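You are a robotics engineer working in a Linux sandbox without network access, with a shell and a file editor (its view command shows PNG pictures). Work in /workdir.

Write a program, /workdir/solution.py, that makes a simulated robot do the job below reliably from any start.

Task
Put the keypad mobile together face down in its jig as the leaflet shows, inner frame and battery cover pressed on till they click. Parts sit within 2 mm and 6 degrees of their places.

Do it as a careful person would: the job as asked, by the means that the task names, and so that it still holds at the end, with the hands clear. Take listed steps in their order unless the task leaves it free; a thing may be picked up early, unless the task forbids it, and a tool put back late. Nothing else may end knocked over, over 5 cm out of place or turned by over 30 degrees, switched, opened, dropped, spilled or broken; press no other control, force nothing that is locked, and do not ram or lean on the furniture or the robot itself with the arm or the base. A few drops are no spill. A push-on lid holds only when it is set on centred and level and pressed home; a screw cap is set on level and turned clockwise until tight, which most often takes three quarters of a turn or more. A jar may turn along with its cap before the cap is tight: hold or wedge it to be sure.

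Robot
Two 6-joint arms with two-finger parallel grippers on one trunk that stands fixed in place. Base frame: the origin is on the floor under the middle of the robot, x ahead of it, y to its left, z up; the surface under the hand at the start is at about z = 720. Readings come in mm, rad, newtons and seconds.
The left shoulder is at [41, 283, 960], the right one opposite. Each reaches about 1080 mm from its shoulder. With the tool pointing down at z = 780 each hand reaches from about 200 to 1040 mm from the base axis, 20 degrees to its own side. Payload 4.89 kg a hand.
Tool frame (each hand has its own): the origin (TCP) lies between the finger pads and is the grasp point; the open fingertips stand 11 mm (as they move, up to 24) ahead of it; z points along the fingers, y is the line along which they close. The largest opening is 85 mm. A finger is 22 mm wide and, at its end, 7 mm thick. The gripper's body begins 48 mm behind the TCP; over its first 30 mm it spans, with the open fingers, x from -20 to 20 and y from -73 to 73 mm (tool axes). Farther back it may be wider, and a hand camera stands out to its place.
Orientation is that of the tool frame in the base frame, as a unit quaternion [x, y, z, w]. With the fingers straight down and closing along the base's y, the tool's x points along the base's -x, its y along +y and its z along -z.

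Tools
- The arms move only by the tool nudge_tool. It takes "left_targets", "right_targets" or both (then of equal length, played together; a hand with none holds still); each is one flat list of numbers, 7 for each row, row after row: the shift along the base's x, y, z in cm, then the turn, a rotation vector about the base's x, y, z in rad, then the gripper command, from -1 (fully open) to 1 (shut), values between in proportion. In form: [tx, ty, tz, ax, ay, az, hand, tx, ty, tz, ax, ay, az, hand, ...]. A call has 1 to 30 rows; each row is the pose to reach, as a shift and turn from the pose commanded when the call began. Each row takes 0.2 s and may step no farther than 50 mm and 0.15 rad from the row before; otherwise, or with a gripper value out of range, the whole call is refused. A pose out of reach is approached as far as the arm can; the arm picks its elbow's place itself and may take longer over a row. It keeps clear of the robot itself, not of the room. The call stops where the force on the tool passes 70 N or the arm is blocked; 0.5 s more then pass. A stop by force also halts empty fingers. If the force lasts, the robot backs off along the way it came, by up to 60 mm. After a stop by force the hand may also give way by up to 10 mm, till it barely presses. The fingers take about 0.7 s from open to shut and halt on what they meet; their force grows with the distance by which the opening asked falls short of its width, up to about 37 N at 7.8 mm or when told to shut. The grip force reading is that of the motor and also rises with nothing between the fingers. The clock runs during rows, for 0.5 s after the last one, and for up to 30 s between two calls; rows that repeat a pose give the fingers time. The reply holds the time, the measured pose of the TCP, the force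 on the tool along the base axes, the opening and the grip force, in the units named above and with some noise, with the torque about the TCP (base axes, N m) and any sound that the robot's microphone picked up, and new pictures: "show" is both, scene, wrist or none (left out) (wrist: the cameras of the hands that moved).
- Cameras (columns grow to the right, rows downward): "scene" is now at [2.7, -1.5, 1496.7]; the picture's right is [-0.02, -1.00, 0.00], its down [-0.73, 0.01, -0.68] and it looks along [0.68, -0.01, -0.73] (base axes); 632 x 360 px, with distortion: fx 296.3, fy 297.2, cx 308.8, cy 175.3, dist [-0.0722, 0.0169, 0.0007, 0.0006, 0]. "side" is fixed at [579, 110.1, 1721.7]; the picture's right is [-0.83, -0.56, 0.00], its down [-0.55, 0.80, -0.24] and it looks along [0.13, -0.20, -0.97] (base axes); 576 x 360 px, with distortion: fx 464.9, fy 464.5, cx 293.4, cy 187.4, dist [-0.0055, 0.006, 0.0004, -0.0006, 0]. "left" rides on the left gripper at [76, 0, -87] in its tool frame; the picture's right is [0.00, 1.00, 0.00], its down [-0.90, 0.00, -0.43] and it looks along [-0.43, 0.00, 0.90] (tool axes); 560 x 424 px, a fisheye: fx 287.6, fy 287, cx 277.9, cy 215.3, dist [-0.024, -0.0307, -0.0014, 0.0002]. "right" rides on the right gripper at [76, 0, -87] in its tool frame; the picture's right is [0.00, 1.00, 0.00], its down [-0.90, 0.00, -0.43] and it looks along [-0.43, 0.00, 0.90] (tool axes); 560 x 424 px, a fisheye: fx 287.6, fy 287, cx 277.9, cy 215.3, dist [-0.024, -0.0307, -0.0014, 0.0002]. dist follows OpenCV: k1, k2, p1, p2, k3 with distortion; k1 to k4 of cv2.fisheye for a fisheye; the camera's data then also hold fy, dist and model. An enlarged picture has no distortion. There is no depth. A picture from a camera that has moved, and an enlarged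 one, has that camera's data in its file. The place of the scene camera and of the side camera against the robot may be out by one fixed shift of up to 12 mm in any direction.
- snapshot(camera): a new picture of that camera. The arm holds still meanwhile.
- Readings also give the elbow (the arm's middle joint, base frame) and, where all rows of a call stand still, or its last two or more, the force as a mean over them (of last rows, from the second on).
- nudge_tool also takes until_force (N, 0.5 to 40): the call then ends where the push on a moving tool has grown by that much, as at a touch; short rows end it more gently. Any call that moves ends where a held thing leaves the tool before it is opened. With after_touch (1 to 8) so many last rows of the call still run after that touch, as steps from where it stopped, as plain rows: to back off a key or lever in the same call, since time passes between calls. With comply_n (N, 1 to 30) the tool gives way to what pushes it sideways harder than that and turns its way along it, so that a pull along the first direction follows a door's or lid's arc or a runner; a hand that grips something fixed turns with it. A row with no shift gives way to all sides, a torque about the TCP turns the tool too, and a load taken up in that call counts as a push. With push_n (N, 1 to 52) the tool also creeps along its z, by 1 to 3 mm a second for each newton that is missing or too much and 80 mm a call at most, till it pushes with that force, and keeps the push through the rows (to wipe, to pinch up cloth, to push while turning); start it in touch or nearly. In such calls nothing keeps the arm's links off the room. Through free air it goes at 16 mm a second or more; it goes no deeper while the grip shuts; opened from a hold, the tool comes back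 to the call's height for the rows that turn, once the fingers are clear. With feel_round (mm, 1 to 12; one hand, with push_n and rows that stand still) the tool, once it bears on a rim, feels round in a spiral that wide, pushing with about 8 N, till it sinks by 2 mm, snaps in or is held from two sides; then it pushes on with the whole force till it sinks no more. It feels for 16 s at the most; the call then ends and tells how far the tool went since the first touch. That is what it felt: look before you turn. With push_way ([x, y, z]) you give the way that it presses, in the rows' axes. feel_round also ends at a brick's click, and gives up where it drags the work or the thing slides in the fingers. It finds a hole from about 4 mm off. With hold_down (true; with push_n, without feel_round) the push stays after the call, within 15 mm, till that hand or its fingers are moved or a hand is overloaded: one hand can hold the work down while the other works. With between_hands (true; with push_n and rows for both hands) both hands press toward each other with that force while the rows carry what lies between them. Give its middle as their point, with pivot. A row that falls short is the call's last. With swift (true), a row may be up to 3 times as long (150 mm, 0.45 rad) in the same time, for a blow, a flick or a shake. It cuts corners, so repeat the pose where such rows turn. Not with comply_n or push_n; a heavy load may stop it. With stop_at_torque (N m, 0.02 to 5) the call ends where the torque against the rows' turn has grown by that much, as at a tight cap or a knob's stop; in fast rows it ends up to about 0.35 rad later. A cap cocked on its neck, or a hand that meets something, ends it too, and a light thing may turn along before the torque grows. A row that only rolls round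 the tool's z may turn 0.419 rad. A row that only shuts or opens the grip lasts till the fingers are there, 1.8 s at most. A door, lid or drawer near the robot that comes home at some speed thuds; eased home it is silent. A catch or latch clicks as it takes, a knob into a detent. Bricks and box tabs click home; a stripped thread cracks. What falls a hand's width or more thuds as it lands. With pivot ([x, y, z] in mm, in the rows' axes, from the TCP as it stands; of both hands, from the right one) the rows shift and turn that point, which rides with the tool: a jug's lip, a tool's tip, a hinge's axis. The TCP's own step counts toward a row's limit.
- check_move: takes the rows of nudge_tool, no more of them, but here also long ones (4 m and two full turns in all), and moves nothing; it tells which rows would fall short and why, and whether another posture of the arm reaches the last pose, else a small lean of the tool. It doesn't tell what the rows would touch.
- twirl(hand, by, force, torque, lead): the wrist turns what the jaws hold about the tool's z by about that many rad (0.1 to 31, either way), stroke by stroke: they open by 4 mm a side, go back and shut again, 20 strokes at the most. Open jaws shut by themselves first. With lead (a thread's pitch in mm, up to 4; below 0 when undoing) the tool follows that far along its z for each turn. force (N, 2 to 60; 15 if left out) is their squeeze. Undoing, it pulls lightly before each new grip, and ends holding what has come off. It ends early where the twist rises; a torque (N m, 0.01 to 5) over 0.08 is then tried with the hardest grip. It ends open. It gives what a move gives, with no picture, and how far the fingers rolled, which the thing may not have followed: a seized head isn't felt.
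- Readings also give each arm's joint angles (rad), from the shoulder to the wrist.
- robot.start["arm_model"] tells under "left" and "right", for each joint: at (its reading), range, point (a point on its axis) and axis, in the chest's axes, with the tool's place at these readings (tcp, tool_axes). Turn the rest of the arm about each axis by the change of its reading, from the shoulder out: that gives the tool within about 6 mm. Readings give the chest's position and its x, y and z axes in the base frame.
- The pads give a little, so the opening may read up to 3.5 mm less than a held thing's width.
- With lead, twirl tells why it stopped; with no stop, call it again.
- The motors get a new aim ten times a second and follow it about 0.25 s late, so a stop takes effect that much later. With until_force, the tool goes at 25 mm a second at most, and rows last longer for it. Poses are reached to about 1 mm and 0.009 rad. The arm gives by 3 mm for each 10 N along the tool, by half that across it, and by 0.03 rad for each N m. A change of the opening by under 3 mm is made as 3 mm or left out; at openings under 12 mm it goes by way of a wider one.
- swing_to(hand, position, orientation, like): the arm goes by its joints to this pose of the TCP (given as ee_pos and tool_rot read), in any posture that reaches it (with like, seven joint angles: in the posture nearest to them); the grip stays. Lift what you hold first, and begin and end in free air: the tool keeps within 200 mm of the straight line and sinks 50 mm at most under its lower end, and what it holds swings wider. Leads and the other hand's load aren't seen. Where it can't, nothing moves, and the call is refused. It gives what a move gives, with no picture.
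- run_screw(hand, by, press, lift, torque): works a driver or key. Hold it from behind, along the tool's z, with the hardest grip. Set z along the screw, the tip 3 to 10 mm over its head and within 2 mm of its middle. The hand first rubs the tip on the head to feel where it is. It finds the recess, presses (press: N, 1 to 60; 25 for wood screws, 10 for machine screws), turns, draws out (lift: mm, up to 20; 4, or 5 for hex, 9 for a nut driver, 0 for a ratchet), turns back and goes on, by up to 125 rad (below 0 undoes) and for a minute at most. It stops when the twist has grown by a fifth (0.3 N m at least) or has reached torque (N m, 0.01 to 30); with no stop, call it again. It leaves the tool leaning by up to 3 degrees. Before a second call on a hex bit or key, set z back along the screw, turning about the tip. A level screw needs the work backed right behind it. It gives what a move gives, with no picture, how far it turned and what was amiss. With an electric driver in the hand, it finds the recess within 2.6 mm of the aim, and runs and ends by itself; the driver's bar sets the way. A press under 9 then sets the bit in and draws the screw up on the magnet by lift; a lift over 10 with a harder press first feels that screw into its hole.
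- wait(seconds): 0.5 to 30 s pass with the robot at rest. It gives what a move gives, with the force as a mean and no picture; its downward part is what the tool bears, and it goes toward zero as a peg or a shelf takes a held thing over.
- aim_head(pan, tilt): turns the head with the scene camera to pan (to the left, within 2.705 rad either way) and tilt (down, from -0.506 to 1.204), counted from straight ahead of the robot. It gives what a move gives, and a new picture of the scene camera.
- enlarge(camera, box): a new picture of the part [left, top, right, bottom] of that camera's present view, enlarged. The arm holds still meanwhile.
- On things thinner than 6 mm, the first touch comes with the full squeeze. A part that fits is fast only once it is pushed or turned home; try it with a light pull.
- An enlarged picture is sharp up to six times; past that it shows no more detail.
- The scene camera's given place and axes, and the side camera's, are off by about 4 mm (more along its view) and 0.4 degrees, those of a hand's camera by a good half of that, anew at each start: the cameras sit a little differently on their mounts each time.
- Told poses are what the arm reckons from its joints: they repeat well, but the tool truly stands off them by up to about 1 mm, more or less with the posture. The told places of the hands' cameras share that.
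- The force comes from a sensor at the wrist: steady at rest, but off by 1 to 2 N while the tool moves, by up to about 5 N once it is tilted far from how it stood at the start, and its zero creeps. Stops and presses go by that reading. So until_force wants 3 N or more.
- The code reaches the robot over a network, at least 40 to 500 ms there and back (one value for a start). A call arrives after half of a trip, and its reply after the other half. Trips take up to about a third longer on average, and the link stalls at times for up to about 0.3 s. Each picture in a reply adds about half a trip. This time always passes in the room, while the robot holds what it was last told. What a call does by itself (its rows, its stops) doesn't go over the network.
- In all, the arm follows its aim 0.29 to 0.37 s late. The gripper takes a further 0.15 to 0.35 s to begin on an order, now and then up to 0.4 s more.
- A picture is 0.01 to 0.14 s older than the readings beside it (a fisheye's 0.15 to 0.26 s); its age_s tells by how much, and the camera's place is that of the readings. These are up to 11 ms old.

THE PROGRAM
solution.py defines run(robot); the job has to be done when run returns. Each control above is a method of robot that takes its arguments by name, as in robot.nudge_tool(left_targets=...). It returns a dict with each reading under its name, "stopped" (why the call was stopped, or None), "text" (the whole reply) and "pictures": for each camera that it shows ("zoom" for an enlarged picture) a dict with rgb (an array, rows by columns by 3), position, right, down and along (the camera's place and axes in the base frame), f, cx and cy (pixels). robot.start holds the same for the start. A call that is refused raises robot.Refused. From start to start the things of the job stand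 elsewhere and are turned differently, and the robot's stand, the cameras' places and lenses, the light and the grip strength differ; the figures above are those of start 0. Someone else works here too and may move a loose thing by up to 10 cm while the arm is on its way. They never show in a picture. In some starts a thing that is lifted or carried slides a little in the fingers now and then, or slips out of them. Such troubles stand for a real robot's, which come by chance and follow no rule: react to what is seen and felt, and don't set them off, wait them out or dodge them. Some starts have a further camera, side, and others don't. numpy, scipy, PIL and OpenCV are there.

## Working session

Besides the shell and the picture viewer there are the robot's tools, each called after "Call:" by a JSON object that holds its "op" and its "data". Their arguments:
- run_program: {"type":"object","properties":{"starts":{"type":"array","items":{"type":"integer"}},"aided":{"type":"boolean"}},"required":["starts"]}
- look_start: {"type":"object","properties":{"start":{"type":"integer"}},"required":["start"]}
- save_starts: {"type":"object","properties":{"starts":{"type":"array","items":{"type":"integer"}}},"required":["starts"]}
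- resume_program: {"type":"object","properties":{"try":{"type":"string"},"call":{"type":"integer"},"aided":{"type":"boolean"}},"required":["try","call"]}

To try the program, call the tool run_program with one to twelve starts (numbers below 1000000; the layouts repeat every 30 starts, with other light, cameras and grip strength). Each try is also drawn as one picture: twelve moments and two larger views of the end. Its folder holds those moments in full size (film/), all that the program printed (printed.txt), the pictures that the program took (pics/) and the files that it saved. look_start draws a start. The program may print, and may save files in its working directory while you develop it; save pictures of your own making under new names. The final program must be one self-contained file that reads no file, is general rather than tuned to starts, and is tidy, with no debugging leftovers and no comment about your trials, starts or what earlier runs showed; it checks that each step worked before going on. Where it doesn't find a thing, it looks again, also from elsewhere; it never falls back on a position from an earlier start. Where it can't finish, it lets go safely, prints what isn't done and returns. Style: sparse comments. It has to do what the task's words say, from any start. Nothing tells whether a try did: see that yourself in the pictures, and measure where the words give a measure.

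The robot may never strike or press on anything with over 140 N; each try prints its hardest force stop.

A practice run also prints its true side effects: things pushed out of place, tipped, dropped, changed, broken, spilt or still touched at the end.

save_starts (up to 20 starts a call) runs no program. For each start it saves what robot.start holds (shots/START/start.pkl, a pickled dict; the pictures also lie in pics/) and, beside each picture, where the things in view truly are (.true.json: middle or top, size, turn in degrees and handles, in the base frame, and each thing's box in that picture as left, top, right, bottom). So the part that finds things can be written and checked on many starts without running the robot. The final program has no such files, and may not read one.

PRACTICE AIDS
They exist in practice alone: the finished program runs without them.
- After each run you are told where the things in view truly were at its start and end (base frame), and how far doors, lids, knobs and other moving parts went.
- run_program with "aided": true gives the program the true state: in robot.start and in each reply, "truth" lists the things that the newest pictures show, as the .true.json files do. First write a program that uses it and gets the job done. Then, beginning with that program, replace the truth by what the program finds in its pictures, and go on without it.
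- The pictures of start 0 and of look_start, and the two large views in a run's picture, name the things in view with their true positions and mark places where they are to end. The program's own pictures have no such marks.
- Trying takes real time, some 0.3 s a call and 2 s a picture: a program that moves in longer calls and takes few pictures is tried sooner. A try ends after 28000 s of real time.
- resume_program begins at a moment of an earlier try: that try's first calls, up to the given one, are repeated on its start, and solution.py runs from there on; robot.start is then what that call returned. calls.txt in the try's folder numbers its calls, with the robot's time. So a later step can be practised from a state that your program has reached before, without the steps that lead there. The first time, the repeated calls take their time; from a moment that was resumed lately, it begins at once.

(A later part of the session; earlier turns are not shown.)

```bash
cd /workdir; cat src/f_bench.py src/g_grasp.py src/h_job.py
```

```text
# ---------------------------------------------------------------- the bench

def disc(radius):
    return cv2.getStructuringElement(cv2.MORPH_ELLIPSE, (2 * int(radius) + 1,) * 2)


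class Bench:
    """Where things lie, where the table is bare, and where bulky things stand."""
    MIDDLE, HALF, SCALE = np.array([770.0, 0.0]), np.array([450.0, 560.0]), 0.5

    def __init__(self):
        self.jig = self.board_rest = self.room = self.bulky = None
        self.loose, self.fitted = {}, []
        self.last_seen, self.not_at = {}, {part: [] for part in STEPS}

    def cells(self, points):
        index = np.rint((np.atleast_2d(points)[:, :2] - self.MIDDLE + self.HALF) * self.SCALE).astype(int)
        return np.clip(index, 0, (2 * self.HALF * self.SCALE).astype(int))

    def at(self, chart, points):
        column, row = self.cells(points).T
        return chart[row, column]

    def paint(self, chart, boxes):
        for box in boxes:
            cv2.fillConvexPoly(chart, cv2.convexHull(self.cells(box.corners()).astype(np.int32)), 0)
        return chart

    def seat(self, part):
        return self.jig @ part.seat

    def top(self):
        """The height of the jig with all that is in it."""
        return TABLE + max([JIG.height] + [part.seat.p[2] + part.shape.height for part in self.fitted])

    def phone(self):
        return Box(self.jig, [-70, -34, 0], [70, 34, self.top() - TABLE])

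    def over_jig(self, point, margin=0.0):
        return JIG.box(self.jig, margin).gap(point, 2) < 0

    def obstacles(self, part, margin):
        boxes = JIG.solids(self.jig, margin / 2)
        for other in self.fitted:
            boxes += other.shape.solids(self.seat(other), margin / 2)
        if self.board_rest:
            boxes.append(BOARD_REST.box(self.board_rest, margin * (part is not BOARD)))
        return boxes + [other.shape.box(pose, margin) for other, pose in self.loose.items() if other is not part]

    def lose(self, part, near):
        self.loose.pop(part, None)
        self.last_seen[part] = near

    def find_jig(self, views):
        plan = Plan(views, Pose([*self.MIDDLE, TABLE + JIG.top]), self.HALF, 0.35)
        found = plan.search(JIG, yaw_range(JIG, 0.35, 0.6) - np.pi / 2, signed=True)
        return found[0][1] if found and found[0][0] > 0.55 else None

    def chart(self, views):
        """Finds the loose parts in views of the whole bench, the clearest first."""
        plan = Plan(views, Pose([*self.MIDDLE, TABLE + 2]), self.HALF, self.SCALE)
        calm = cv2.erode(((plan.contrast < 0.035) & plan.seen).astype(np.uint8), disc(3))
        _, labels, stats, _ = cv2.connectedComponentsWithStats(calm, connectivity=4)
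        wide = stats[:, 4] > (150 * self.SCALE)**2
        wide[0] = False
        bare = cv2.dilate(wide[labels].astype(np.uint8), disc(4))
        found = [(score * max(view.likeness(part.shape, pose) for view in views), part, pose)
                 for part in STEPS if part not in self.fitted for score, pose in self.candidates(part, views, bare)]
        self.loose = {}
        for score, part, pose in sorted(found, key=lambda f: -f[0]):
            taken = [JIG.box(self.jig)] + [other.shape.box(at) for other, at in self.loose.items()]
            if (part not in self.loose and score > 0.22 and all(box.gap(pose.p, 2) > 1 for box in taken)
                    and all(np.linalg.norm((pose.p - point)[:2]) > 8 for point in self.not_at[part])):
                self.loose[part] = pose
                note('  charted', part.name, score, pose)
        unknown = self.paint(1 - bare, self.obstacles(None, 12) + [JIG.box(self.jig, 15)])
        self.room = cv2.distanceTransform(1 - unknown, cv2.DIST_L2, 5) / self.SCALE
        bulky = cv2.morphologyEx(unknown, cv2.MORPH_OPEN, disc(22 * self.SCALE)) * plan.seen
        self.bulky = (cv2.distanceTransform(bulky, cv2.DIST_L2, 5)
                      - cv2.distanceTransform(1 - bulky, cv2.DIST_L2, 5)) / self.SCALE

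    def candidates(self, part, views, bare):
        shape = part.shape
        scale = 1.0 if shape.size.max() < 25 else 0.65 if shape.size.max() < 60 else 0.5
        z = TABLE + shape.top + BOARD_REST.top * (part is BOARD)
        plan = Plan(views, Pose([*self.MIDDLE, z]), [340, 480], scale)
        points = plan.points(*np.indices(plan.seen.shape).reshape(2, -1))
        near_bare = self.at(cv2.dilate(bare, disc((shape.size.min() / 2 + 30) * self.SCALE)), points)
        return plan.search(shape, yaw_range(shape, scale), near_bare.reshape(plan.seen.shape) > 0, 6, signed=True)

    def free_places(self, part):
        """Bare places with room for a part and the fingers, those just before the jig first."""
        free = self.paint(np.ones(self.room.shape, np.uint8), self.obstacles(part, 0))
        room = np.minimum(self.room, cv2.distanceTransform(free, cv2.DIST_L2, 5) / self.SCALE)
        points = self.jig.p + np.array(list(product(range(-200, 1, 10), range(-250, 251, 10), [0])))
        wanted = (np.linalg.norm(part.shape.size) / 2 if part else 0) + 25
        cost = (np.linalg.norm(points - self.jig.p + [110, 0, 0], axis=1)
                + 20 * np.maximum(wanted - self.at(room, points), 0)
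                + 2 * np.maximum(self.at(self.bulky, points) + 110, 0))
        return points[np.argsort(cost)[:30]]

    def block(self, point):
        """Marks a place that turned out not to be bare."""
        cv2.circle(self.room, tuple(map(int, self.cells(point)[0])), int(40 * self.SCALE), 0, -1)


# ---------------------------------------------------------------- grasps

def low_corner(r, width):
    """From the TCP to the lowest edge of the fingertips."""
    return r.apply([np.copysign(11, -r.apply([1, 0, 0])[2]), 0, tip(width)])


def hand_points(width):
    half, end = width / 2, tip(width)
    rim = [(x, 0) for x in np.linspace(-11, 11, 7)] + [(x, z) for x in (-11, 11) for z in (4, 8, 14, 22, 30)]
    fingers = [(x, half + y, end - z) for x, z in rim for y in (0, 3.7, 7.5)]
    fingers += [(x, half + y, end - z) for x in (-8, 0, 8) for y, z in ((11, 8), (15, 15), (16, 28))]
    body = [(x, y, z) for x in (-18, 18) for y, z in ((half + 22, end - 40), (min(73, half + 45), -45))]
    body += [(x, y, z) for x in (-40, 60, 98) for y in (0, 25) for z in (-72, -105)]
    points = np.array(fingers + body)
    return np.vstack([points, points * [1, -1, 1]])


class Grasp:
    """A hold on a part. The hand is turned by `quarter` right angles against it, leans by `lean`
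    and is shifted from its middle by `shift`. It comes `skew` askew, which the closing puts right.
    A `direct` grasp suits the part's seat too."""

    def __init__(self, part, arm, direct, hold, quarter, lean, shift, skew):
        self.part, self.arm, self.direct, self.hold = part, arm, direct, hold
        self.quarter, self.lean, self.shift, self.skew = quarter, lean, shift, skew
        self.width = part.shape.size[1 - quarter % 2]
        self.opening = min(85.0, (self.width + 9) / np.cos(skew) + 22 * abs(np.tan(skew)))
        self.cost = (np.degrees(abs(lean)) * (1.5 if direct and not part.long else 0.7)
                     + 0.25 * abs(shift) + np.degrees(abs(skew)) + 15 * (skew != 0))
        self.kind = (part, arm, quarter)

    def tool(self, pose, skew=0.0):
        r = pointing_down(self.quarter * np.pi / 2 + skew, self.lean)
        corner = low_corner(r, self.width - 2)
        slope = max(abs(np.tan(self.lean)), 1e-6)
        depth = 0.6 * (self.part.shape.top - self.hold)
        inward = (r.apply([0, 0, tip(self.width - 2)]) - corner) * [1, 1, 0]
        middle = inward / np.linalg.norm(inward) * (min(depth / slope, 22) - depth * slope) / 2
        anchor = turn(self.quarter * np.pi / 2).apply([self.shift, 0, self.hold])
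        return pose @ Pose(anchor - middle - corner, r)

    def free(self, along, across):
        """Two values, for the way along the pads and the closing line, in the part's axes."""
        return (across, along) if self.quarter % 2 else (along, across)

    def seats(self, seat):
        """Of the poses in the seat that look alike, those that leave the closing line across the phone."""
        period = self.part.shape.period
        return [seat.turned(k * np.pi / 2) for k in range(4)
                if (k + self.quarter) % 2 == 0 and (period < 2 or k * np.pi / 2 % period < 0.01)]


def clash(tool, opening, boxes, bench):
    """A cost for how deep the hand would stand in other things."""
    points = tool.apply(hand_points(opening))
    depth = max(0, -min(box.gap(points).min() for box in boxes))
    height = points[:, 2] - TABLE
    inside = bench.at(bench.bulky, points) + 6 - np.where(height > 82, 0.3 * height, 0)
    return 20 * depth + 3 * max(0, inside.max())


def grasps(part, arms, direct, hold):
    turns = [0, 2] if part.long or (direct and part.shape.period > 2) else range(4)
    steepest = 38 if part.long or not direct else 12
    # The thin board comes off a bare top only in the corners of the pads.
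    flattest = 16 if part is BOARD and hold >= 0 else 0
    leans = np.radians([a for a in range(-38, 39, 2) if flattest <= abs(a) <= steepest])
    skews = np.radians([0, 15, -15, 25, -25, 35, -35] if part.long else [0])
    at_posts = direct and part.guide is SHELL and abs(part.seat.p[0]) > 50
    reach = 30 if part.long else 7.5 if at_posts else max(part.shape.size.min() / 2 - 10, 0)
    options = [Grasp(part, arm, direct, hold, *choice) for arm in arms
               for choice in product(turns, leans, np.unique(np.linspace(-reach, reach, 5)), skews)]
    return sorted(options, key=lambda grasp: grasp.cost)


# ---------------------------------------------------------------- looking round

TRAVEL = TABLE + 130
ORIGIN = Pose([0, 0, 0])


class Scout:
    """Moves the empty hands, one at a time, and finds things with their cameras."""

    def __init__(self, robot):
        self.arms = [Arm(robot, side) for side in ('left', 'right')]
        self.bench = Bench()
        self.working = None
        self.asides = cycle([0, 70, -70])

    def rise(self, arm):
        if arm.aim.p[2] < TRAVEL:
            arm.go(Pose([*arm.aim.p[:2], TRAVEL], arm.aim.r), hold=0)

    def park(self, arm):
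        self.rise(arm)
        arm.go(arm.rest, 85, hold=0)

    def travel(self, arm, goal, width=None):
        if self.working is not arm:
            for other in self.arms:
                if other is not arm:
                    self.park(other)
            self.working = arm
        if np.linalg.norm((goal.p - arm.aim.p)[:2]) > 15 or (goal.r * arm.aim.r.inv()).magnitude() > 0.2:
            self.rise(arm)
            arm.go(Pose([*goal.p[:2], max(goal.p[2], TRAVEL)], goal.r), width, hold=0)
        arm.go(goal, width)

    def overview(self):
        """Views of the whole bench, each time from other places."""
        views, aside = [], next(self.asides)
        for arm in self.arms:
            y = (aside - 200) * arm.mirror[1]
            for x, lean, near, far in ((605, 0, 430, 790), (870, -0.12, 740, 1120)):
                self.travel(arm, Pose([x + aside / 2, y, 1000], pointing_down(0, lean)), 85)
                corners = [[a + aside / 2, y + b, TABLE] for a, half in ((near, 150), (far, 250)) for b in (-half, half)]
                views.append((arm, arm.look(corners)))
        return views

    def calibrate(self, arm):
        jig = self.bench.jig
        middle = arm.within_reach(Pose([*jig.p[:2], TRAVEL], DOWN)).p
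        for extra in (0.0, 0.4, -0.4):
            views = []
            for yaw, aside in ((-1.9, 0), (0, 0), (0, 80), (1.9, 0)):
                self.travel(arm, Pose(middle - aside * arm.mirror * [0.2, 1, 0], pointing_down(yaw + extra)), 85)
                views.append(arm.look(JIG.box(jig, 8).corners()))
            seen, mount, support = calibrate(views, jig)
            note('calibrated', seen, mount.p, support)
            if support > 0.75:
                arm.mount = mount
                return seen
        raise Trouble(f'the {arm.side} camera does not show the jig clearly')

    def gauge(self, arm, jig):
        """Sets the camera's height on the hand: the table must be seen where it is felt."""
        for _ in range(6):
            starts = [Pose(place + (tip(0) + 13) * UP, DOWN) for place in self.bench.free_places(None)]
            start = next((pose for pose in starts if arm.reaches(pose.moved(30 * UP))), starts[0])
            self.travel(arm, start, 0)
            if arm.touch(19) and abs(arm.floor() - TABLE) < 2.5:
                lift = arm.floor() - jig.p[2]
                note('gauge', arm.floor(), lift)
                arm.mount = arm.mount.moved(arm.camera.r.inv().apply(-lift * UP))
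                return jig.moved(lift * UP)
            self.bench.block(start.p)
        raise Trouble('no bare table within reach')

    def prepare(self):
        bench = self.bench
        for _ in range(3):
            views = self.overview()
            bench.jig = bench.find_jig([view for _, view in views])
            if bench.jig:
                break
        else:
            raise Trouble('the jig is not to be seen')
        jigs = {arm: self.calibrate(arm) for arm in self.arms[::-1]}
        bench.jig = Pose([*np.mean([jig.p[:2] for jig in jigs.values()], 0), TABLE], turn(jigs[self.working].yaw))
        for arm, view in views:
            view.pose = (view.told @ arm.mount).moved(bench.jig.p - jigs[arm].p)
        bench.chart([view for _, view in views])
        if BOARD in bench.loose:
            bench.board_rest = bench.loose[BOARD].level(TABLE)
        for arm in self.arms:
            arm.rebase(bench.jig.p - self.gauge(arm, jigs[arm]).p)

    def nearest_arm(self, point):
        return min(self.arms, key=lambda arm: np.linalg.norm(arm.base - point) - 40 * (arm is self.working))

    def examine(self, part, pose):
        """The full pose of a part that may lie anyhow, from two sides."""
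        arm, views, poses = self.nearest_arm(pose.p), [], []
        middle = arm.within_reach(Pose([*pose.p[:2], TRAVEL - 20], DOWN)).p
        for yaw in (-1.2, 1.2):
            self.travel(arm, Pose(middle, pointing_down(yaw)), 85)
            views.append(arm.look(part.shape.box(pose, 15).corners()))
            poses.append(spot(part.shape, views[-1], pose, 10, np.pi, 4.0, 0.15)[0])
        guesses = [Pose(p, seen.r) for seen in poses for p in (seen.p, crossing(views, poses))]
        fits = [fit(part.shape, views, guess, [2, 2, 3, 0.2, 0.2, min(0.1, part.shape.period)], (2.5, 1.5, 0.7, 0.4, 0.3))
                for guess in guesses]
        pose, support, in_view, _ = max(fits, key=lambda f: f[1] * min(1, f[2] / 0.25))
        note('examined', part.name, pose, support, in_view)
        if support < 0.5 or in_view < 0.25:
            return None
        return pose.level(TABLE) if pose.p[2] < TABLE + 1.6 and pose.tilt < 0.1 else pose

    def search(self, part, point):
        """Looks for a part round a point, on the table and on the jig."""
        bench, arm = self.bench, self.nearest_arm(point)
        self.travel(arm, Pose([point[0] + 30, point[1], TABLE + 240], pointing_down(0, -0.12 * (point[0] > 850))), 85)
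        view = arm.look([[point[0] + a, point[1] + b, TABLE] for a in (-140, 140) for b in (-140, 140)])
        found = [spot(part.shape, view, Pose([*point[:2], TABLE + z]), 120, np.pi, 2.0, 0.03)
                 for z in [0, BOARD_REST.top][:1 + (part is BOARD)]]
        if bench.over_jig(point, 100):
            found += [spot(part.shape, view, bench.jig.level(z), (90, 50), np.pi, 4.0, 0.1)
                      for z in (TABLE + JIG.top, bench.seat(part).p[2] + 2)]
        for pose, match in sorted(found, key=lambda f: -f[1])[:2]:
            pose = match > 0.35 and self.examine(part, pose)
            if pose:
                bench.loose[part] = pose
                return

    def find(self, part):
        bench = self.bench
        if part in bench.last_seen:
            self.search(part, bench.last_seen.pop(part))
        for again in range(3):
            if part not in bench.loose:
                bench.chart([view for _, view in self.overview()])
            if part not in bench.loose and not again:
                self.search(part, bench.jig.p)
        if part not in bench.loose:
            bench.not_at[part].clear()
            raise Trouble(f'the {part.name} is not to be seen')

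    def sight(self, arm, part, cover):
        """Measures the jig and the part's guide. Returns the part's seat and the view."""
        bench = self.bench
        view = arm.look(np.vstack([arm.in_sight(bench.jig.apply(JIG.points)), cover.corners()]))
        jig, match = spot(JIG, view.past([cover, bench.phone()]), bench.jig, 1.5, 0.005, 0.3, 0.002)
        if match < 0.4:
            raise Trouble('the jig is not seen in its place')
        if not part.guide:
            return jig @ part.seat, view
        later = bench.fitted[bench.fitted.index(part.guide) + 1:]
        covers = [cover] + [other.shape.box(jig @ other.seat, 0.8) for other in later]
        guide, support, _, _ = fit(part.guide.shape, [view.past(covers)], jig @ part.guide.seat,
                                   [0.3, 0.3, 0.2, 0.002, 0.002, 0.004], (0.8, 0.5, 0.3))
        note('  guide', ((jig @ part.guide.seat).inv() @ guide), support)
        return (guide if support > 0.5 else jig @ part.guide.seat) @ part.place, view
```

```bash
cd /workdir; cat src/i_job.py devlog.py ed.py brief.py show.py dv.py
```

```text
# ---------------------------------------------------------------- the job

class Job(Scout):
    def __init__(self, robot):
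        super().__init__(robot)
        self.holding = None
        self.failed = Counter()

    def plan(self, part):
        """The cheapest grasp, with the seat that it brings the part to, if it can."""
        bench, pose = self.bench, self.bench.loose[part]
        boxes, on_table = bench.obstacles(part, 2), pose.p[2] < TABLE + 1.6
        best = (np.inf, None, None)
        for direct in (True, False)[not (on_table or part.long):]:
            hold = part.hold if direct or not on_table else min(part.hold, 0.4)
            for grasp in grasps(part, self.arms, direct, max(hold, 0) if on_table else hold):
                arm, cost = grasp.arm, grasp.cost + (0 if direct else 300 if part is BOARD else 30)
                if cost >= best[0]:
                    break
                tool = grasp.tool(pose, grasp.skew)
                if not arm.serves(tool):
                    continue
                cost += clash(tool, grasp.opening, boxes, bench) + (arm is not self.working) + 12 * self.failed[grasp.kind]
                if not direct and cost < best[0]:
                    best = (cost, grasp, None)
                for seat in grasp.seats(bench.seat(part)) if direct else []:
                    there = grasp.tool(seat)
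                    if cost < best[0] and arm.serves(there):
                        outward = np.linalg.norm(((there @ arm.camera).p - bench.jig.p)[:2])
                        total = cost + clash(there, grasp.width + 5, boxes, bench) + outward / 20
                        if total < best[0]:
                            best = (total, grasp, seat)
        if best[1] is None:
            raise Trouble(f'the {part.name} lies out of reach')
        note('plan', best[0], best[1].arm.side, best[1].direct, 'q', best[1].quarter, 'lean', np.degrees(best[1].lean), 'shift', best[1].shift, 'skew', np.degrees(best[1].skew))
        return best[1:]

    def aim_at(self, grasp):
        """Looks at the part from over the grasp; tells whether the grasp still suits."""
        part, arm, bench = grasp.part, grasp.arm, self.bench
        known = bench.loose[part]
        self.travel(arm, grasp.tool(known, grasp.skew).moved(45 * UP), grasp.opening)
        pose, match = spot(part.shape, arm.look(part.shape.box(known, 12).corners()), known, 12)
        if match < 0.55:
            bench.not_at[part].append(known.p)
            bench.lose(part, known.p)
            raise Trouble(f'the {part.name} is not where it was')
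        off = known.inv() @ pose
        bench.loose[part] = known @ off.level(0)
        return np.linalg.norm(off.p) < 4 and abs(off.yaw) < 0.15

    def pick(self, grasp):
        """Grips a part; returns its pose in the hand."""
        part, arm, bench = grasp.part, grasp.arm, self.bench
        shape, pose = part.shape, bench.loose[part]
        tool = grasp.tool(pose, grasp.skew)
        tips = tool.p[2] + low_corner(tool.r, grasp.width - 2)[2]
        level = pose.tilt < 0.03 and (pose.p[2] < TABLE + 1.6 or part is BOARD and not bench.over_jig(pose.p))
        if not level and part.guide and not part.long and bench.phone().gap(pose.p, 2) < 0:
            tips = max(tips, bench.seat(part.guide).p[2] + part.guide.crown + 0.4)
        above = max(pose.p[2] + shape.height + 4, TABLE + 12)
        arm.settle(Pose([*tool.p[:2], above - low_corner(tool.r, arm.width)[2]], tool.r), 0.8)
        met = arm.touch(above - (TABLE - 5 if level else tips - 1.5))
        floor = arm.floor()
        if (not met or abs(floor - TABLE) > 2.5) if level else floor > tips + 1.5:
            raise Trouble(f'the fingers are held up beside the {part.name}')
        error = (floor - TABLE) * level
        tips = max(tips + error, floor + 0.2 * met)
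        arm.settle(Pose([*tool.p[:2], tips - low_corner(tool.r, grasp.width - 2)[2]], tool.r))
        arm.jaws(grasp.width - 1.5 if part is BOARD and grasp.hold >= 0 else 0)
        note('gripped', arm.width, 'h', arm.floor() - error - pose.p[2], 'floor', floor)
        if not grasp.width - 5 < arm.width < grasp.width + 2:
            arm.jaws(grasp.opening)
            raise Trouble(f'the fingers missed the {part.name}')
        self.holding = grasp
        bench.lose(part, pose.p)
        near = arm.tool @ grasp.tool(ORIGIN).inv()
        if level:
            near = near.level(pose.p[2] + error)
        if grasp.direct:
            near = self.in_hand(grasp, near, *((0.05, 0.005) if level else (2.0, 0.05)))
        return arm.tool.inv() @ near

    def in_hand(self, grasp, near, rise, pitch):
        """Where the held part is now; the pads leave it free only in their own plane."""
        shape = grasp.part.shape
        view = grasp.arm.look(shape.box(near, 5).corners())
        pose, match = spot(shape, view, near, grasp.free(7, 0.5), 0.015, rise, grasp.free(0.005, pitch))
        if match < 0.5:
            raise Trouble(f'the {grasp.part.name} is not seen between the fingers')
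        return pose

    def carry_level(self, grasp):
        return self.bench.top() + 7 - min(grasp.hold, 0) + 3 * grasp.part.long

    def carry(self, grasp, goal):
        """Takes the held part to a pose: low, but over all things, and turning it where there is room."""
        arm, bench = grasp.arm, self.bench
        here = arm.aim @ grasp.tool(ORIGIN).inv()
        way = here.p + np.linspace(0, 1, 21)[:, None] * (goal.p - here.p)
        bulk = bench.at(bench.bulky, way)
        level = max(self.carry_level(grasp), here.p[2] + 5 * bench.over_jig(here.p, 30))
        if bulk.max() > max(bulk[0] + 5, -grasp.part.shape.size.max() / 2 - 15):
            level = TABLE + 95
        clear = way[np.argmax(bulk < -115)] if bulk.min() < -115 else goal.p
        for pose in (here, Pose(clear, here.r), goal):
            arm.go(grasp.tool(pose.level(level)), step=25, hold=0)
        arm.go(grasp.tool(goal))

    def lookout(self, grasp, seat):
        """A pose for the held part near its seat from which the camera sees enough of the jig."""
        arm, bench = grasp.arm, self.bench
        points, normals = bench.jig.apply(JIG.points[~JIG.foot]), np.abs(JIG.normals[~JIG.foot, :2])

        def worth(pose):
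            tool = arm.within_reach(grasp.tool(pose))
            view = View(arm.lens, hand_boxes(tool, arm.width) + [grasp.part.shape.box(pose, 2), bench.phone()])
            view.pose = tool @ arm.camera
            ends, sides = normals[view.sees(points, view.project(points), 12)].sum(0) / normals.sum(0)
            return min(ends, 0.4) + min(sides, 0.4) - np.linalg.norm(pose.p - seat.p) / 400

        above = seat.level(self.carry_level(grasp))
        return max((above.moved(bench.jig.r.apply([along, 0, 0])) for along in range(-60, 61, 10)), key=worth)

    def release(self, grasp, width):
        grasp.arm.jaws(width)
        self.holding = None
        grasp.arm.lift(14)

    def set_down(self, grasp):
        """Lays the held part on bare table, or the board on its rest."""
        part, arm, bench = grasp.part, grasp.arm, self.bench
        for last in (False, False, True):
            stops = [Pose(place, bench.jig.r * turn(k * np.pi / 2))
                     for place in bench.free_places(part)[:10] for k in range(4)]
            if part is BOARD and bench.board_rest:
                stops[:0] = [bench.board_rest.moved(BOARD_REST.top * UP).turned(yaw) for yaw in (0, np.pi)]
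            boxes = bench.obstacles(part, 2)
            costs = [k / 4 + 2 * (k % 2) + (grasp.tool(stop).r * arm.aim.r.inv()).magnitude()
                     + clash(grasp.tool(stop), grasp.opening, boxes, bench) + 1000 * (not arm.serves(grasp.tool(stop)))
                     for k, stop in enumerate(stops)]
            stop = stops[np.argmin(costs)]
            self.carry(grasp, stop.moved(14 * UP))
            if arm.touch(20) and arm.tool.p[2] - grasp.tool(stop).p[2] < 4 + 6 * part.long or last:
                break
            bench.block(stop.p)
        self.release(grasp, grasp.opening)
        bench.loose[part] = stop
        bench.not_at[part].clear()

    def place(self, grasp, held, seat):
        part, arm, bench = grasp.part, grasp.arm, self.bench
        self.carry(grasp, self.lookout(grasp, seat))
        seat = self.sight(arm, part, part.shape.box(arm.tool @ held, 2))[0].turned(seat.yaw - bench.seat(part).yaw)
        arm.go(seat.level(self.carry_level(grasp)) @ held.inv())
        before = arm.tool @ held
        now = self.in_hand(grasp, before, *((1.0, 0.03) if part.long else (0.3, 0.01)))
        slid = before.inv() @ now
        note('slid', slid)
        if np.linalg.norm(slid.p) > (8 if part.long else 0.9) or slid.tilt > 0.1:
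            raise Trouble(f'the {part.name} has slid in the fingers')
        goal = seat @ now.inv() @ arm.tool
        arm.settle(goal.moved(9 * UP))
        arm.touch(13, 6)
        note('proud', part.name, arm.tool.p - goal.p)
        if arm.tool.p[2] - goal.p[2] > (6 if part.clicks else 3.5):
            raise Trouble(f'the {part.name} is held up over its seat')
        self.release(grasp, grasp.width + 5)
        bench.lose(part, seat.p)

    def press(self, arm, point, force):
        """Presses on a point with the shut fingertips; returns how far over the point they first touch."""
        outward = np.arctan2(*(point - arm.base)[1::-1])
        turns = [pointing_down(heading(arm.aim.r))] + [pointing_down(outward, -lean) for lean in np.arange(0.05, 0.6, 0.05)]
        poses = [Pose(point - low_corner(r, 0) * (UP if r is turns[0] else 1), r) for r in turns]
        goal = next((pose for pose in poses if arm.serves(pose)), poses[-1])
        arm.go(goal.moved(16 * UP), 0, hold=4)
        arm.settle(goal.moved(7 * UP), 1.0)
        arm.touch(11, 4)
        high = arm.floor() - point[2]
        if force > 4:
            arm.touch(force / 2, force)
        arm.go(goal.moved(16 * UP))
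        return high

    def check(self, part, arm):
        """Pats a part down and makes sure that it sits in its place."""
        bench = self.bench
        high = self.press(arm, bench.seat(part).apply(part.crown * UP), 4)
        for swing in (0, 1.2, -1.2):
            yaw = wrap(heading(arm.aim.r)) if not swing else swing
            arm.lift(10)
            arm.go(Pose([*arm.aim.p[:2], TRAVEL - 30], pointing_down(yaw)), 85, hold=4)
            seat, view = self.sight(arm, part, part.shape.box(bench.seat(part), 2))
            pose, match = spot(part.shape, view, seat.moved(max(high, 0) * UP), 6, np.pi, 0.3, 0.01)
            off = seat.inv() @ pose
            note('sits', part.name, off, 'high', high, 'm', match)
            if (match > 0.45 and np.linalg.norm(off.p[:2]) < 1.3 and abs(off.yaw) < 0.07
                    and high < (4 if part.clicks else 1.2)):
                return
        raise Trouble(f'the {part.name} does not sit in its place')

    def click(self, part, arm, clicks):
        seat = self.bench.seat(part)
        for x, force in ((0, 33), (0, 40), (-40, 40), (40, 40), (0, 40)):
            high = self.press(arm, seat.apply([x, 0, part.crown]), force)
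            note('pressed', x, force, high, arm.clicks - clicks)
            if arm.clicks > clicks:
                return
        raise Trouble(f'the {part.name} does not click')

    def recover(self, trouble):
        """Frees the hand after a step that went wrong."""
        for _ in range(3):
            grasp, arm = self.holding, self.working
            try:
                if grasp:
                    arm.go(arm.aim, hold=3)
                    if 'left the tool' in str(trouble) or arm.width < grasp.width - 5:
                        self.bench.lose(grasp.part, arm.tool.p)
                        self.release(grasp, grasp.width + 5)
                    else:
                        self.set_down(grasp)
                return
            except Trouble as further:
                trouble = further

    def fit_part(self, part):
        for _ in range(12):
            grasp = None
            try:
                if part not in self.bench.loose:
                    self.find(part)
                grasp, seat = self.plan(part)
                if not self.aim_at(grasp):
                    continue
                held, clicks = self.pick(grasp), grasp.arm.clicks
                if not seat:
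                    self.set_down(grasp)
                    continue
                self.place(grasp, held, seat)
                self.check(part, grasp.arm)
                if part.clicks:
                    self.click(part, grasp.arm, clicks)
                self.bench.fitted.append(part)
                return
            except Trouble as trouble:
                print(f'Trying again, as {trouble}.')
                note('TROUBLE', trouble)
                self.failed[grasp and grasp.kind] += 1
                self.recover(trouble)
        raise Trouble(f'the {part.name} could not be fitted')


def run(robot):
    job = Job(robot)
    try:
        job.prepare()
        for part in STEPS:
            if part not in job.bench.fitted:
                job.fit_part(part)
        print('The mobile is assembled.')
    except (Trouble, robot.Refused) as trouble:
        job.recover(trouble)
        print(f'Stopped, as {trouble}. Not fitted:', ', '.join(part.name for part in STEPS if part not in job.bench.fitted))
    for arm in job.arms:
        job.park(arm)


# ---- development hooks
import pickle as _pk, time as _tm, traceback as _tb
np.set_printoptions(precision=2, suppress=True, linewidth=200)
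_LOG, _TXT, _ST = [], [], {}
def _f(a):
    if isinstance(a, (float, np.floating)): return '%.2f' % a
    if isinstance(a, Pose): return '%s y%.1f t%.1f' % (a.p, np.degrees(a.yaw), np.degrees(a.tilt))
    return str(a)
def note(*a):
    _TXT.append('[%d] ' % _ST.get('n', 0) + ' '.join(_f(x) for x in a))
def _pp(p): return (p.p, p.r.as_quat())
def _plain(v):
    d = dict(v.__dict__)
    for k in ('told', 'pose'): d[k] = _pp(d[k])
    d['covers'] = [(_pp(b.pose), b.low, b.high) for b in d['covers']]
    d['rgb'] = cv2.imencode('.jpg', d['rgb'], [cv2.IMWRITE_JPEG_QUALITY, 98, cv2.IMWRITE_JPEG_SAMPLING_FACTOR, cv2.IMWRITE_JPEG_SAMPLING_FACTOR_444])[1]
    return d
_SH = {p.name: p.shape for p in STEPS}; _SH['jig'] = JIG
_PT = {p.name: p for p in STEPS}
_spot = spot
def spot(shape, view, near, *a, **k):
    pose, match = _spot(shape, view, near, *a, **k)
    name = [n for n, s in _SH.items() if s is shape][0]
    who = [f.name for f in _tb.extract_stack()[:-1] if f.name != '<listcomp>'][-1]
    if who != 'calibrate':
        note('  spot#%d' % len(_LOG), who, name, pose, 'd', pose.p - near.p, 'm', match)
    _LOG.append(dict(name=name, who=who, view=_plain(view), near=_pp(near), args=a, pose=_pp(pose), match=match))
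    return pose, match
_chart = Bench.chart
def _chart2(self, views):
    t = _tm.time(); _chart(self, views)
    _ST.setdefault('charts', []).append(([_plain(v) for v in views], _pp(self.jig)))
    note('chart %.0fs' % (_tm.time() - t), 'missing', [p.name for p in STEPS if p not in self.loose and p not in self.fitted], 'jig', self.jig)
Bench.chart = _chart2
class _Robot:
    def __init__(s, r): s.r = r; s.start = r.start; s.Refused = r.Refused
    def __getattr__(s, name):
        f = getattr(s.r, name)
        def call(**k):
            _ST['n'] = _ST.get('n', 0) + 1
            res = f(**k)
            if res.get('stopped') and 'as much as was asked' not in res['stopped']: note('  STOP', res['stopped'][:200])
            for l in res['text'].split('\n'):
                if 'heard' in l: note('  SOUND', l[:200])
            if res.get('truth'): _ST['truth'] = res['truth']
            return res
        return call
def _enc(o):
    if isinstance(o, Pose): return ('POSE', o.p, o.r.as_quat())
    if isinstance(o, Part): return ('PART', o.name)
    if isinstance(o, dict): return {_enc(k): _enc(v) for k, v in o.items()}
    if isinstance(o, list): return [_enc(v) for v in o]
    return o
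def _dec(o):
    if isinstance(o, tuple) and o and isinstance(o[0], str) and o[0] == 'POSE': return Pose(o[1], Rot.from_quat(o[2]))
    if isinstance(o, tuple) and o and isinstance(o[0], str) and o[0] == 'PART': return _PT[o[1]]
    if isinstance(o, dict): return {_dec(k): _dec(v) for k, v in o.items()}
    if isinstance(o, list): return [_dec(v) for v in o]
    return o
import zlib as _zl
def _snap(self, part):
    _ST.setdefault('states', {})[_ST.get('n', 0)] = _zl.compress(_pk.dumps(dict(step=STEPS.index(part), bench=_enc(self.bench.__dict__), working=self.working and self.working.side,
        arms=[_enc({k: (dict(v, rgb=np.zeros_like(v['rgb'])) if k == 'lens' else v) for k, v in a.__dict__.items() if k != 'robot'}) for a in self.arms])), 1)
_fit_part = Job.fit_part
def _fit_part2(self, part):
    _snap(self, part)
    note('==', part.name)
    return _fit_part(self, part)
Job.fit_part = _fit_part2
_find = Job.find
def _find2(self, part):
    _snap(self, part)
    note('-- find', part.name)
    return _find(self, part)
Job.find = _find2
RESUME = None
def _restore(robot, state):
    state = _pk.loads(_zl.decompress(state))
    job = Job.__new__(Job); job.bench = Bench(); job.bench.__dict__.update(_dec(state['bench'])); job.arms = []
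    job.asides = cycle([70, -70, 0]); job.holding = None; job.failed = Counter()
    for d in state['arms']:
        a = Arm.__new__(Arm); a.__dict__.update(_dec(d)); a.robot = robot; job.arms.append(a)
    job.working = {a.side: a for a in job.arms}.get(state['working'])
    return job
def _resumed(robot):
    import glob
    state = _pk.load(open(glob.glob('/workdir/runs/%s*/log.pkl' % RESUME[0])[0], 'rb'))['states'][RESUME[1]]
    _ST['n'] = RESUME[1]
    job = _restore(robot, state)
    if 'experiment' in globals(): return experiment(job)
    job.prepare = lambda: None
    globals()['Job'] = lambda robot: job
    if len(RESUME) > 2: del STEPS[RESUME[2]:]
    _run(robot)
_run = run
def run(robot):
    t = _tm.time()
    try:
        (_resumed if RESUME else _run)(_Robot(robot))
    except Exception:
        print(_tb.format_exc()[-1500:])
    finally:
        open('notes.txt', 'w').write('\n'.join(_TXT) + '\n')
        _pk.dump(dict(log=_LOG, charts=_ST.get('charts'), states=_ST.get('states')), open('log.pkl', 'wb'))
        print('real %.0fs cpu %.0fs' % (_tm.time() - t, _tm.process_time()))
def sub(path, a, b):
    path='/workdir/'+path
    s=open(path).read(); assert s.count(a)==1,(path,a,s.count(a)); open(path,'w').write(s.replace(a,b))
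import sys,glob,re
for d in sorted(glob.glob(f'/workdir/runs/{sys.argv[1]}_start*'),key=lambda s:int(s.split('start')[-1])):
    print('#####',d)
    L=open(d+'/notes.txt').read().split('\n')
    cur=''; S=[]
    for l in L:
        if '== ' in l: cur=l
        m=re.search(r' m ([\d.]+)$',l)
        if 'sits' in l:
            v=re.search(r'\[\s*(-?[\d.]+)\s+(-?[\d.]+)\s+(-?[\d.]+)\s*\] y(-?[\d.]+).*high (-?[\d.]+)',l)
            if v: S.append('%.1f/%.1f'%((float(v[1])**2+float(v[2])**2)**.5,float(v[5])))
        show=any(k in l for k in ('TROUBLE','STOP','examined','chart ','-- find')) or (m and float(m[1])<0.62 and 'search' not in l) or ('SOUND' in l and 'snap' not in l)
        if 'plan' in l and float(l.split()[2])>36: show=True
        if 'pressed' in l and l.endswith(' 0'): show=True
        if 'slid' in l and 'TROUBLE' not in l:
            v=re.search(r'\[\s*(-?[\d.]+)\s+(-?[\d.]+)\s+(-?[\d.]+)\s*\] y',l)
            if v and max(abs(float(v[i])) for i in (1,2,3))>1.1: show=True
        if show:
            if cur: print(cur); cur=''
            print('  ',l[:140])
    print('sits',' '.join(S))
import sys
from dv import *
run=sys.argv[1]; ids=[int(a) for a in sys.argv[2:]]
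L=pickle.load(open(glob.glob(f'/workdir/runs/{run}*/log.pkl')[0],'rb'))['log']
P=lambda t: Pose(t[0],Rot.from_quat(t[1]))
ims=[]
for i in ids:
    e=L[i]; v=unplain(e['view']); im=overlay(SHAPES[e['name']],v,P(e['pose']))
    cv2.putText(im,'%d %s %s %.2f'%(i,e['who'],e['name'],e['match']),(4,16),0,0.5,(255,255,0),1,cv2.LINE_AA)
    ims.append(im)
save('/workdir/tmp/show.png',tile(ims,3 if len(ims)>4 else 2))
import pickle, time, glob, sys, os
for _f in sorted(glob.glob('/workdir/src/[a-z]_*.py')): exec(compile(open(_f).read(),_f,'exec'))
from dev import tile, save, load, grid
def note(*a): pass
SHAPES={p.name:p.shape for p in STEPS}; SHAPES['jig']=JIG
PARTS={p.name:p for p in STEPS}
def key(n): return [k for k in SHAPES if n.endswith(k)][-1] if n!='jig' else n
def overlay(shape,view,pose,span=0.3):
    im=view.rgb.copy()
    idx,at,ac,w=find_edges(shape,view,pose,span)
    u=view.project(pose.apply(shape.points[idx])) if len(idx) else []
    for p,a,ww in zip(u,at,w):
        ok=ww>0 and np.linalg.norm(p-a)/view.detail(pose.p)<0.2
        cv2.circle(im,(int(p[0]*8),int(p[1]*8)),12,(0,255,0) if ok else (255,0,255),-1,cv2.LINE_AA,3)
    return im
def per_patch(shape,view,pose,span=0.6):
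    """median outward miss (mm) for each patch and side"""
    idx,at,ac,w=find_edges(shape,view,pose,span)
    P=pose.apply(shape.points[idx]); u=view.project(P)
    k=((view.project(P+0.1*pose.r.apply(shape.normals[idx]))-u)*ac).sum(1)*10
    m=((at-u)*ac).sum(1)/k
    out={}
    for p in np.unique(shape.patch[idx]):
        row=[]
        for n in ((-1,0),(1,0),(0,-1),(0,1)):
            s=(shape.patch[idx]==p)&(shape.normals[idx,:2]@n>0.85)&(w>0.3)&~shape.foot[idx]
            row.append(np.median(m[s]) if s.sum() else np.nan)
        out[p]=np.array(row)
    return out
def unplain(d):
    v=View.__new__(View); v.__dict__.update(d)
    if v.rgb.ndim<3: v.rgb=cv2.imdecode(v.rgb,1)
    P=lambda t: Pose(t[0],Rot.from_quat(t[1]))
    v.told=P(d['told']); v.pose=P(d['pose']); v.covers=[Box(P(a),b,c) for a,b,c in d['covers']]
    return v
```

```bash
cd /workdir; ls runs | tail -20; ls runs/024_start3; python brief.py 024 | head -170; cat ex8.py
```

```text
011_start0
012_start0
013_start0
014_start0
015_start0
016_start0
017_start0
018_start0
019_start0
020_start0
021_start0
022_start0
023_start0
024_start1
024_start2
024_start3
024_start4
024_start5
024_start6
025_start3
calls.txt
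film
film.png
log.pkl
notes.txt
pics
printed.txt
solution.py
##### /workdir/runs/024_start1
   [39] chart 205s missing [] jig [790.05 -80.27 720.  ] y-90.1 t0.0
[47] == front shell
   [63] slid [-0.77 -0.16  1.36] y-0.0 t0.1
[102] == charging socket
   [138] TROUBLE the charging socket does not sit in its place
   [138] -- find charging socket
   [151] examined charging socket [ 790.09 -135.92  741.9 ] y-90.3 t1.4 0.77 0.93
   [160] TROUBLE the fingers missed the charging socket
   [175] TROUBLE the fingers missed the charging socket
   [175] plan 36.36 left False q 1 lean -2.00 shift 0.00 skew 0.00
   [187] TROUBLE the fingers missed the charging socket
   [197] TROUBLE the fingers missed the charging socket
   [197] plan 44.18 right False q 3 lean 0.00 shift 0.00 skew 0.00
   [209] TROUBLE the fingers missed the charging socket
   [209] plan 42.00 right False q 1 lean 0.00 shift 0.00 skew 0.00
   [224] TROUBLE the fingers missed the charging socket
   [224] plan 44.40 left False q 1 lean -2.00 shift 0.00 skew 0.00
   [234] TROUBLE the fingers missed the charging socket
   [234] plan 43.40 left False q 3 lean 2.00 shift 0.00 skew 0.00
   [246] TROUBLE the fingers missed the charging socket
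   [246] plan 55.89 right False q 1 lean 0.00 shift 0.00 skew 0.00
   [259] TROUBLE the fingers missed the charging socket
   [259] plan 54.00 right False q 3 lean 0.00 shift 0.00 skew 0.00
   [269] TROUBLE the fingers missed the charging socket
   [269] plan 60.95 left False q 1 lean -2.00 shift 0.00 skew 0.00
   [280] TROUBLE the fingers missed the charging socket
sits 0.1/0.4 0.3/0.2 0.8/1.5 0.2/1.5 0.7/1.5
##### /workdir/runs/024_start2
   [39] chart 202s missing [] jig [890.42 120.37 720.  ] y-89.9 t0.0
[138] == display
   [150]   STOP stopped in row 11 (left hand): the held thing left the tool; the commanded pose is now the measured one
   [150] TROUBLE the left arm was stopped (stopped in row 11 (left hand): the held thing left the tool; the commanded pose is now the measured 
   [153] -- find display
   [164] examined display [839.88 128.08 725.75] y-179.9 t15.7 0.97 0.88
[247] == main board
   [247] plan 73.15 left True q 2 lean 32.00 shift 0.00 skew 35.00
   [262] TROUBLE the fingers missed the main board
   [262] plan 78.12 left True q 0 lean -32.00 shift 0.00 skew 35.00
   [272] TROUBLE the fingers missed the main board
   [272] plan 78.64 left True q 2 lean 38.00 shift 0.00 skew 25.00
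   [282] TROUBLE the fingers missed the main board
   [282] plan 84.56 left True q 0 lean -38.00 shift 0.00 skew 25.00
   [292] TROUBLE the fingers missed the main board
   [292] plan 88.31 left True q 2 lean 34.00 shift 0.00 skew 25.00
   [302] TROUBLE the fingers missed the main board
   [302] plan 92.12 left True q 0 lean -32.00 shift 0.00 skew 25.00
   [312] TROUBLE the fingers missed the main board
   [312] plan 97.98 left True q 2 lean 30.00 shift 0.00 skew 25.00
   [321]   STOP stopped in row 1 (left hand): the held thing left the tool; the commanded pose is now the measured one
   [321] TROUBLE the left arm was stopped (stopped in row 1 (left hand): the held thing left the tool; the commanded pose is now the measured o
   [321] plan 98.56 left True q 0 lean -38.00 shift 0.00 skew 15.00
   [322]   STOP stopped in row 3 (left hand): the held thing left the tool; the commanded pose is now the measured one
   [322] TROUBLE the left arm was stopped (stopped in row 3 (left hand): the held thing left the tool; the commanded pose is now the measured o
   [322] plan 104.64 left True q 2 lean 38.00 shift 0.00 skew 15.00
   [336]   spot#55 in_hand main board [1017.7   105.61  728.4 ] y-60.5 t0.0 d [-0.77  1.45  0.  ] m 0.21
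   [336] TROUBLE the main board is not seen between the fingers
   [367]   spot#60 in_hand main board [890.32 125.77 755.92] y-89.6 t0.2 d [ 0.24  4.6  -0.08] m 0.41
   [367] TROUBLE the main board is not seen between the fingers
sits 0.2/0.6 0.4/0.3 0.5/0.3 0.3/0.8 0.5/-0.3
##### /workdir/runs/024_start3
   [39] chart 199s missing [] jig [839.79 -29.98 720.  ] y-90.0 t0.0
[78] == earpiece
   [116] TROUBLE the earpiece does not sit in its place
   [116] -- find earpiece
   [127] examined earpiece [839.51  22.8  740.23] y-89.9 t17.6 0.84 0.91
   [134] TROUBLE the fingers are held up beside the earpiece
   [141] TROUBLE the fingers are held up beside the earpiece
   [179] slid [2.31 0.36 0.01] y-0.0 t0.0
   [179] TROUBLE the earpiece has slid in the fingers
   [192]   spot#36 aim_at earpiece [699.32 -40.55 720.  ] y-90.0 t0.0 d [-0.47 -0.57 -0.  ] m 0.51
   [192] TROUBLE the earpiece is not where it was
   [192] -- find earpiece
   [200]   spot#40 examine earpiece [700.47 -39.06 721.82] y-88.2 t4.4 d [1.05 0.02 1.51] m 0.40
   [204]   spot#41 examine earpiece [700.32 -39.11 718.27] y-89.8 t5.2 d [ 0.9  -0.02 -2.04] m 0.47
   [204] examined earpiece [700.2  -39.48 719.63] y-90.2 t9.8 0.50 0.91
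   [209]   spot#42 aim_at earpiece [699.93 -38.43 719.85] y-89.9 t9.8 d [-0.27  1.05  0.22] m 0.56
   [211] TROUBLE the fingers are held up beside the earpiece
   [216]   spot#43 aim_at earpiece [699.47 -39.51 719.64] y-90.2 t9.8 d [-0.46 -1.09 -0.17] m 0.38
   [216] TROUBLE the earpiece is not where it was
   [216] -- find earpiece
   [224]   spot#47 examine earpiece [700.49 -39.48 720.83] y-88.8 t2.9 d [ 0.99 -1.14  0.68] m 0.37
   [228]   spot#48 examine earpiece [700.49 -39.35 718.69] y-89.7 t8.7 d [ 0.99 -1.01 -1.46] m 0.52
   [228] examined earpiece [700.43 -39.6  719.51] y-90.1 t9.3 0.49 0.91
   [243] chart 64s missing ['earpiece'] jig [839.79 -29.98 720.  ] y-90.0 t0.0
   [260] chart 62s missing ['earpiece'] jig [839.79 -29.98 720.  ] y-90.0 t0.0
   [274] chart 61s missing ['earpiece'] jig [839.79 -29.98 720.  ] y-90.0 t0.0
   [274] TROUBLE the earpiece is not to be seen
   [274] -- find earpiece
   [288] chart 61s missing [] jig [839.79 -29.98 720.  ] y-90.0 t0.0
   [291]   spot#52 aim_at earpiece [699.29 -39.39 720.04] y90.0 t0.0 d [0.29 0.61 0.04] m 0.57
   [303] slid [-2.32 -0.01  0.01] y-0.8 t0.0
   [303] TROUBLE the earpiece has slid in the fingers
   [316]   spot#56 aim_at earpiece [700.15 -41.47 720.01] y90.3 t0.0 d [ 0.36 -1.49  0.01] m 0.60
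   [332] TROUBLE the earpiece is held up over its seat
   [345]   spot#60 aim_at earpiece [700.31 -38.91 720.04] y-90.2 t0.0 d [0.52 1.07 0.04] m 0.47
   [345] TROUBLE the earpiece is not where it was
sits 0.3/0.3 1.1/2.4 0.9/2.4 0.5/2.4
##### /workdir/runs/024_start4
   [39] chart 194s missing [] jig [839.89  70.14 720.  ] y-90.0 t0.0
[47] == front shell
   [57]   spot#9 in_hand front shell [690.81  55.44 720.01] y-122.4 t0.1 d [0.19 0.08 0.01] m 0.58
[131] == display
   [140]   spot#27 in_hand display [788.65 206.66 719.99] y70.2 t0.1 d [-0.3  -0.65  0.  ] m 0.52
[187] == main board
   [187] plan 49.59 left True q 2 lean 26.00 shift 0.00 skew 15.00
   [198] TROUBLE the fingers missed the main board
   [198] plan 53.57 left True q 0 lean -26.00 shift 0.00 skew 15.00
   [203]   spot#39 aim_at main board [971.4  109.7  728.01] y92.1 t0.0 d [ 9.35 -9.5   0.01] m 0.33
   [203] TROUBLE the main board is not where it was
   [203] -- find main board
   [210]   spot#44 examine main board [944.91 118.54 721.7 ] y91.2 t0.1 d [0.36 0.15 0.  ] m 0.58
   [214]   spot#45 examine main board [944.51 118.09 721.76] y91.2 t0.1 d [-0.04 -0.3   0.06] m 0.59
   [214] examined main board [944.97 118.47 721.39] y91.2 t0.3 0.50 0.79
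   [218]   spot#46 examine main board [944.59 118.13 722.16] y91.2 t0.1 d [ 1.47  0.27 -4.35] m 0.57
   [222]   spot#47 examine main board [944.43 118.22 722.  ] y91.1 t0.2 d [ 1.31  0.36 -4.51] m 0.58
   [222] examined main board [944.54 118.18 722.07] y91.1 t0.2 0.59 0.79
   [222] plan 56.50 left True q 2 lean -20.00 shift 30.00 skew 0.00
   [229] TROUBLE the fingers are held up beside the main board
   [229] plan 58.24 left True q 0 lean 20.00 shift -30.00 skew 0.00
   [234]   spot#49 aim_at main board [944.56 117.88 722.04] y91.2 t0.2 d [ 0.12 -0.36 -0.03] m 0.54
   [234] TROUBLE the main board is not where it was
   [234] -- find main board
   [241]   spot#54 examine main board [944.83 118.41 721.94] y91.2 t0.1 d [ 0.61 -0.05  0.24] m 0.59
   [245]   spot#55 examine main board [944.62 117.99 721.88] y91.2 t0.1 d [ 0.41 -0.47  0.18] m 0.59
   [245] examined main board [944.84 118.34 721.57] y91.2 t0.2 0.57 0.79
   [245] plan 57.69 left True q 0 lean 22.00 shift -30.00 skew 0.00
   [249]   spot#56 aim_at main board [944.42 117.88 720.  ] y91.2 t0.0 d [-0.43 -0.45 -0.  ] m 0.38
   [249] TROUBLE the main board is not where it was
   [249] -- find main board
   [256]   spot#61 examine main board [944.33 118.14 721.78] y91.2 t0.1 d [-0.14  0.03 -0.09] m 0.59
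   [260]   spot#62 examine main board [944.6  118.17 722.09] y91.2 t0.1 d [0.13 0.06 0.22] m 0.58
   [260] examined main board [944.59 118.17 721.92] y91.2 t0.2 0.59 0.79
   [260] plan 66.66 left True q 2 lean -20.00 shift 30.00 skew 0.00
   [267] TROUBLE the fingers are held up beside the main board
   [267] plan 75.71 left True q 2 lean -20.00 shift 30.00 skew 0.00
   [269]   spot#64 aim_at main board [944.45 117.98 722.02] y91.2 t0.2 d [-0.34 -0.36  0.1 ] m 0.60
   [271] TROUBLE the fingers are held up beside the main board
   [271] plan 81.11 left True q 0 lean 20.00 shift -30.00 skew 0.00
   [276]   spot#65 aim_at main board [944.26 118.04 721.85] y91.2 t0.3 d [-0.19  0.06 -0.06] m 0.53
   [276] TROUBLE the main board is not where it was
   [276] -- find main board
   [283]   spot#70 examine main board [944.68 118.22 721.76] y91.2 t0.1 d [ 0.3  -0.13 -0.03] m 0.58
   [287]   spot#71 examine main board [944.64 118.14 721.97] y91.2 t0.1 d [ 0.26 -0.2   0.17] m 0.59
   [287] examined main board [944.66 118.19 721.84] y91.2 t0.2 0.58 0.79
   [287] plan 89.47 left True q 2 lean -20.00 shift 30.00 skew 0.00
   [294] TROUBLE the fingers are held up beside the main board
   [294] plan 96.48 left True q 0 lean 20.00 shift -30.00 skew 0.00
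   [299]   spot#73 aim_at main board [944.19 117.6  721.8 ] y91.2 t0.2 d [-0.11 -0.57 -0.04] m 0.51
   [299] TROUBLE the main board is not where it was
   [299] -- find main board
   [306]   spot#78 examine main board [944.74 118.37 721.71] y91.2 t0.0 d [ 0.1  -0.06 -0.26] m 0.59
   [310]   spot#79 examine main board [944.56 118.22 721.85] y91.2 t0.1 d [-0.07 -0.2  -0.12] m 0.61
   [310] examined main board [944.64 118.31 721.74] y91.2 t0.2 0.59 0.79
   [310] plan 102.68 left True q 2 lean -20.00 shift 30.00 skew 0.00
   [315]   spot#80 aim_at main board [944.46 118.28 721.68] y91.2 t0.1 d [-0.19 -0.02 -0.06] m 0.61
   [317] TROUBLE the fingers are held up beside the main board
   [317] plan 106.31 left True q 0 lean 20.00 shift -30.00 skew 0.00
   [322]   spot#81 aim_at main board [944.61 117.77 721.75] y91.2 t0.2 d [ 0.16 -0.51  0.01] m 0.55
   [322] TROUBLE the main board is not where it was
sits 0.4/0.6 0.5/0.1 0.3/0.2 0.5/0.7 0.4/-0.7
##### /workdir/runs/024_start5
   [39] chart 201s missing [] jig [839.93 -79.8  720.  ] y-90.1 t0.0
[276] == camera
   [312] TROUBLE the camera does not sit in its place
   [312] -- find camera
   [323] examined camera [840.04 -40.47 749.33] y-88.5 t8.9 0.95 0.89
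   [374] TROUBLE the camera does not sit in its place
   [374] -- find camera
   [385] examined camera [840.33 -40.65 749.48] y-91.4 t8.5 0.89 0.89

RESUME=('024_start3',78)
def experiment(job):
    part=STEPS[1]; bench=job.bench; arm=job.arms[1]
    arm.read(arm.robot.start); arm.aim=arm.tool; arm.command=1.0
    seat=bench.seat(part)
    def pic(tag):
        v=arm.look(part.shape.box(seat,9).corners())
        p,m=spot(part.shape,v,seat.moved(1.5*UP),4,0.2,0.5,0.1)
        print(tag,_f(seat.inv()@p),'%.2f'%m,arm.tool.p,arm.width)
    pic('touch')
    arm.jaws(23); pic('open')
    arm.lift(14); pic('up')Exception ignored on flushing sys.stdout:
BrokenPipeError: [Errno 32] Broken pipe
```

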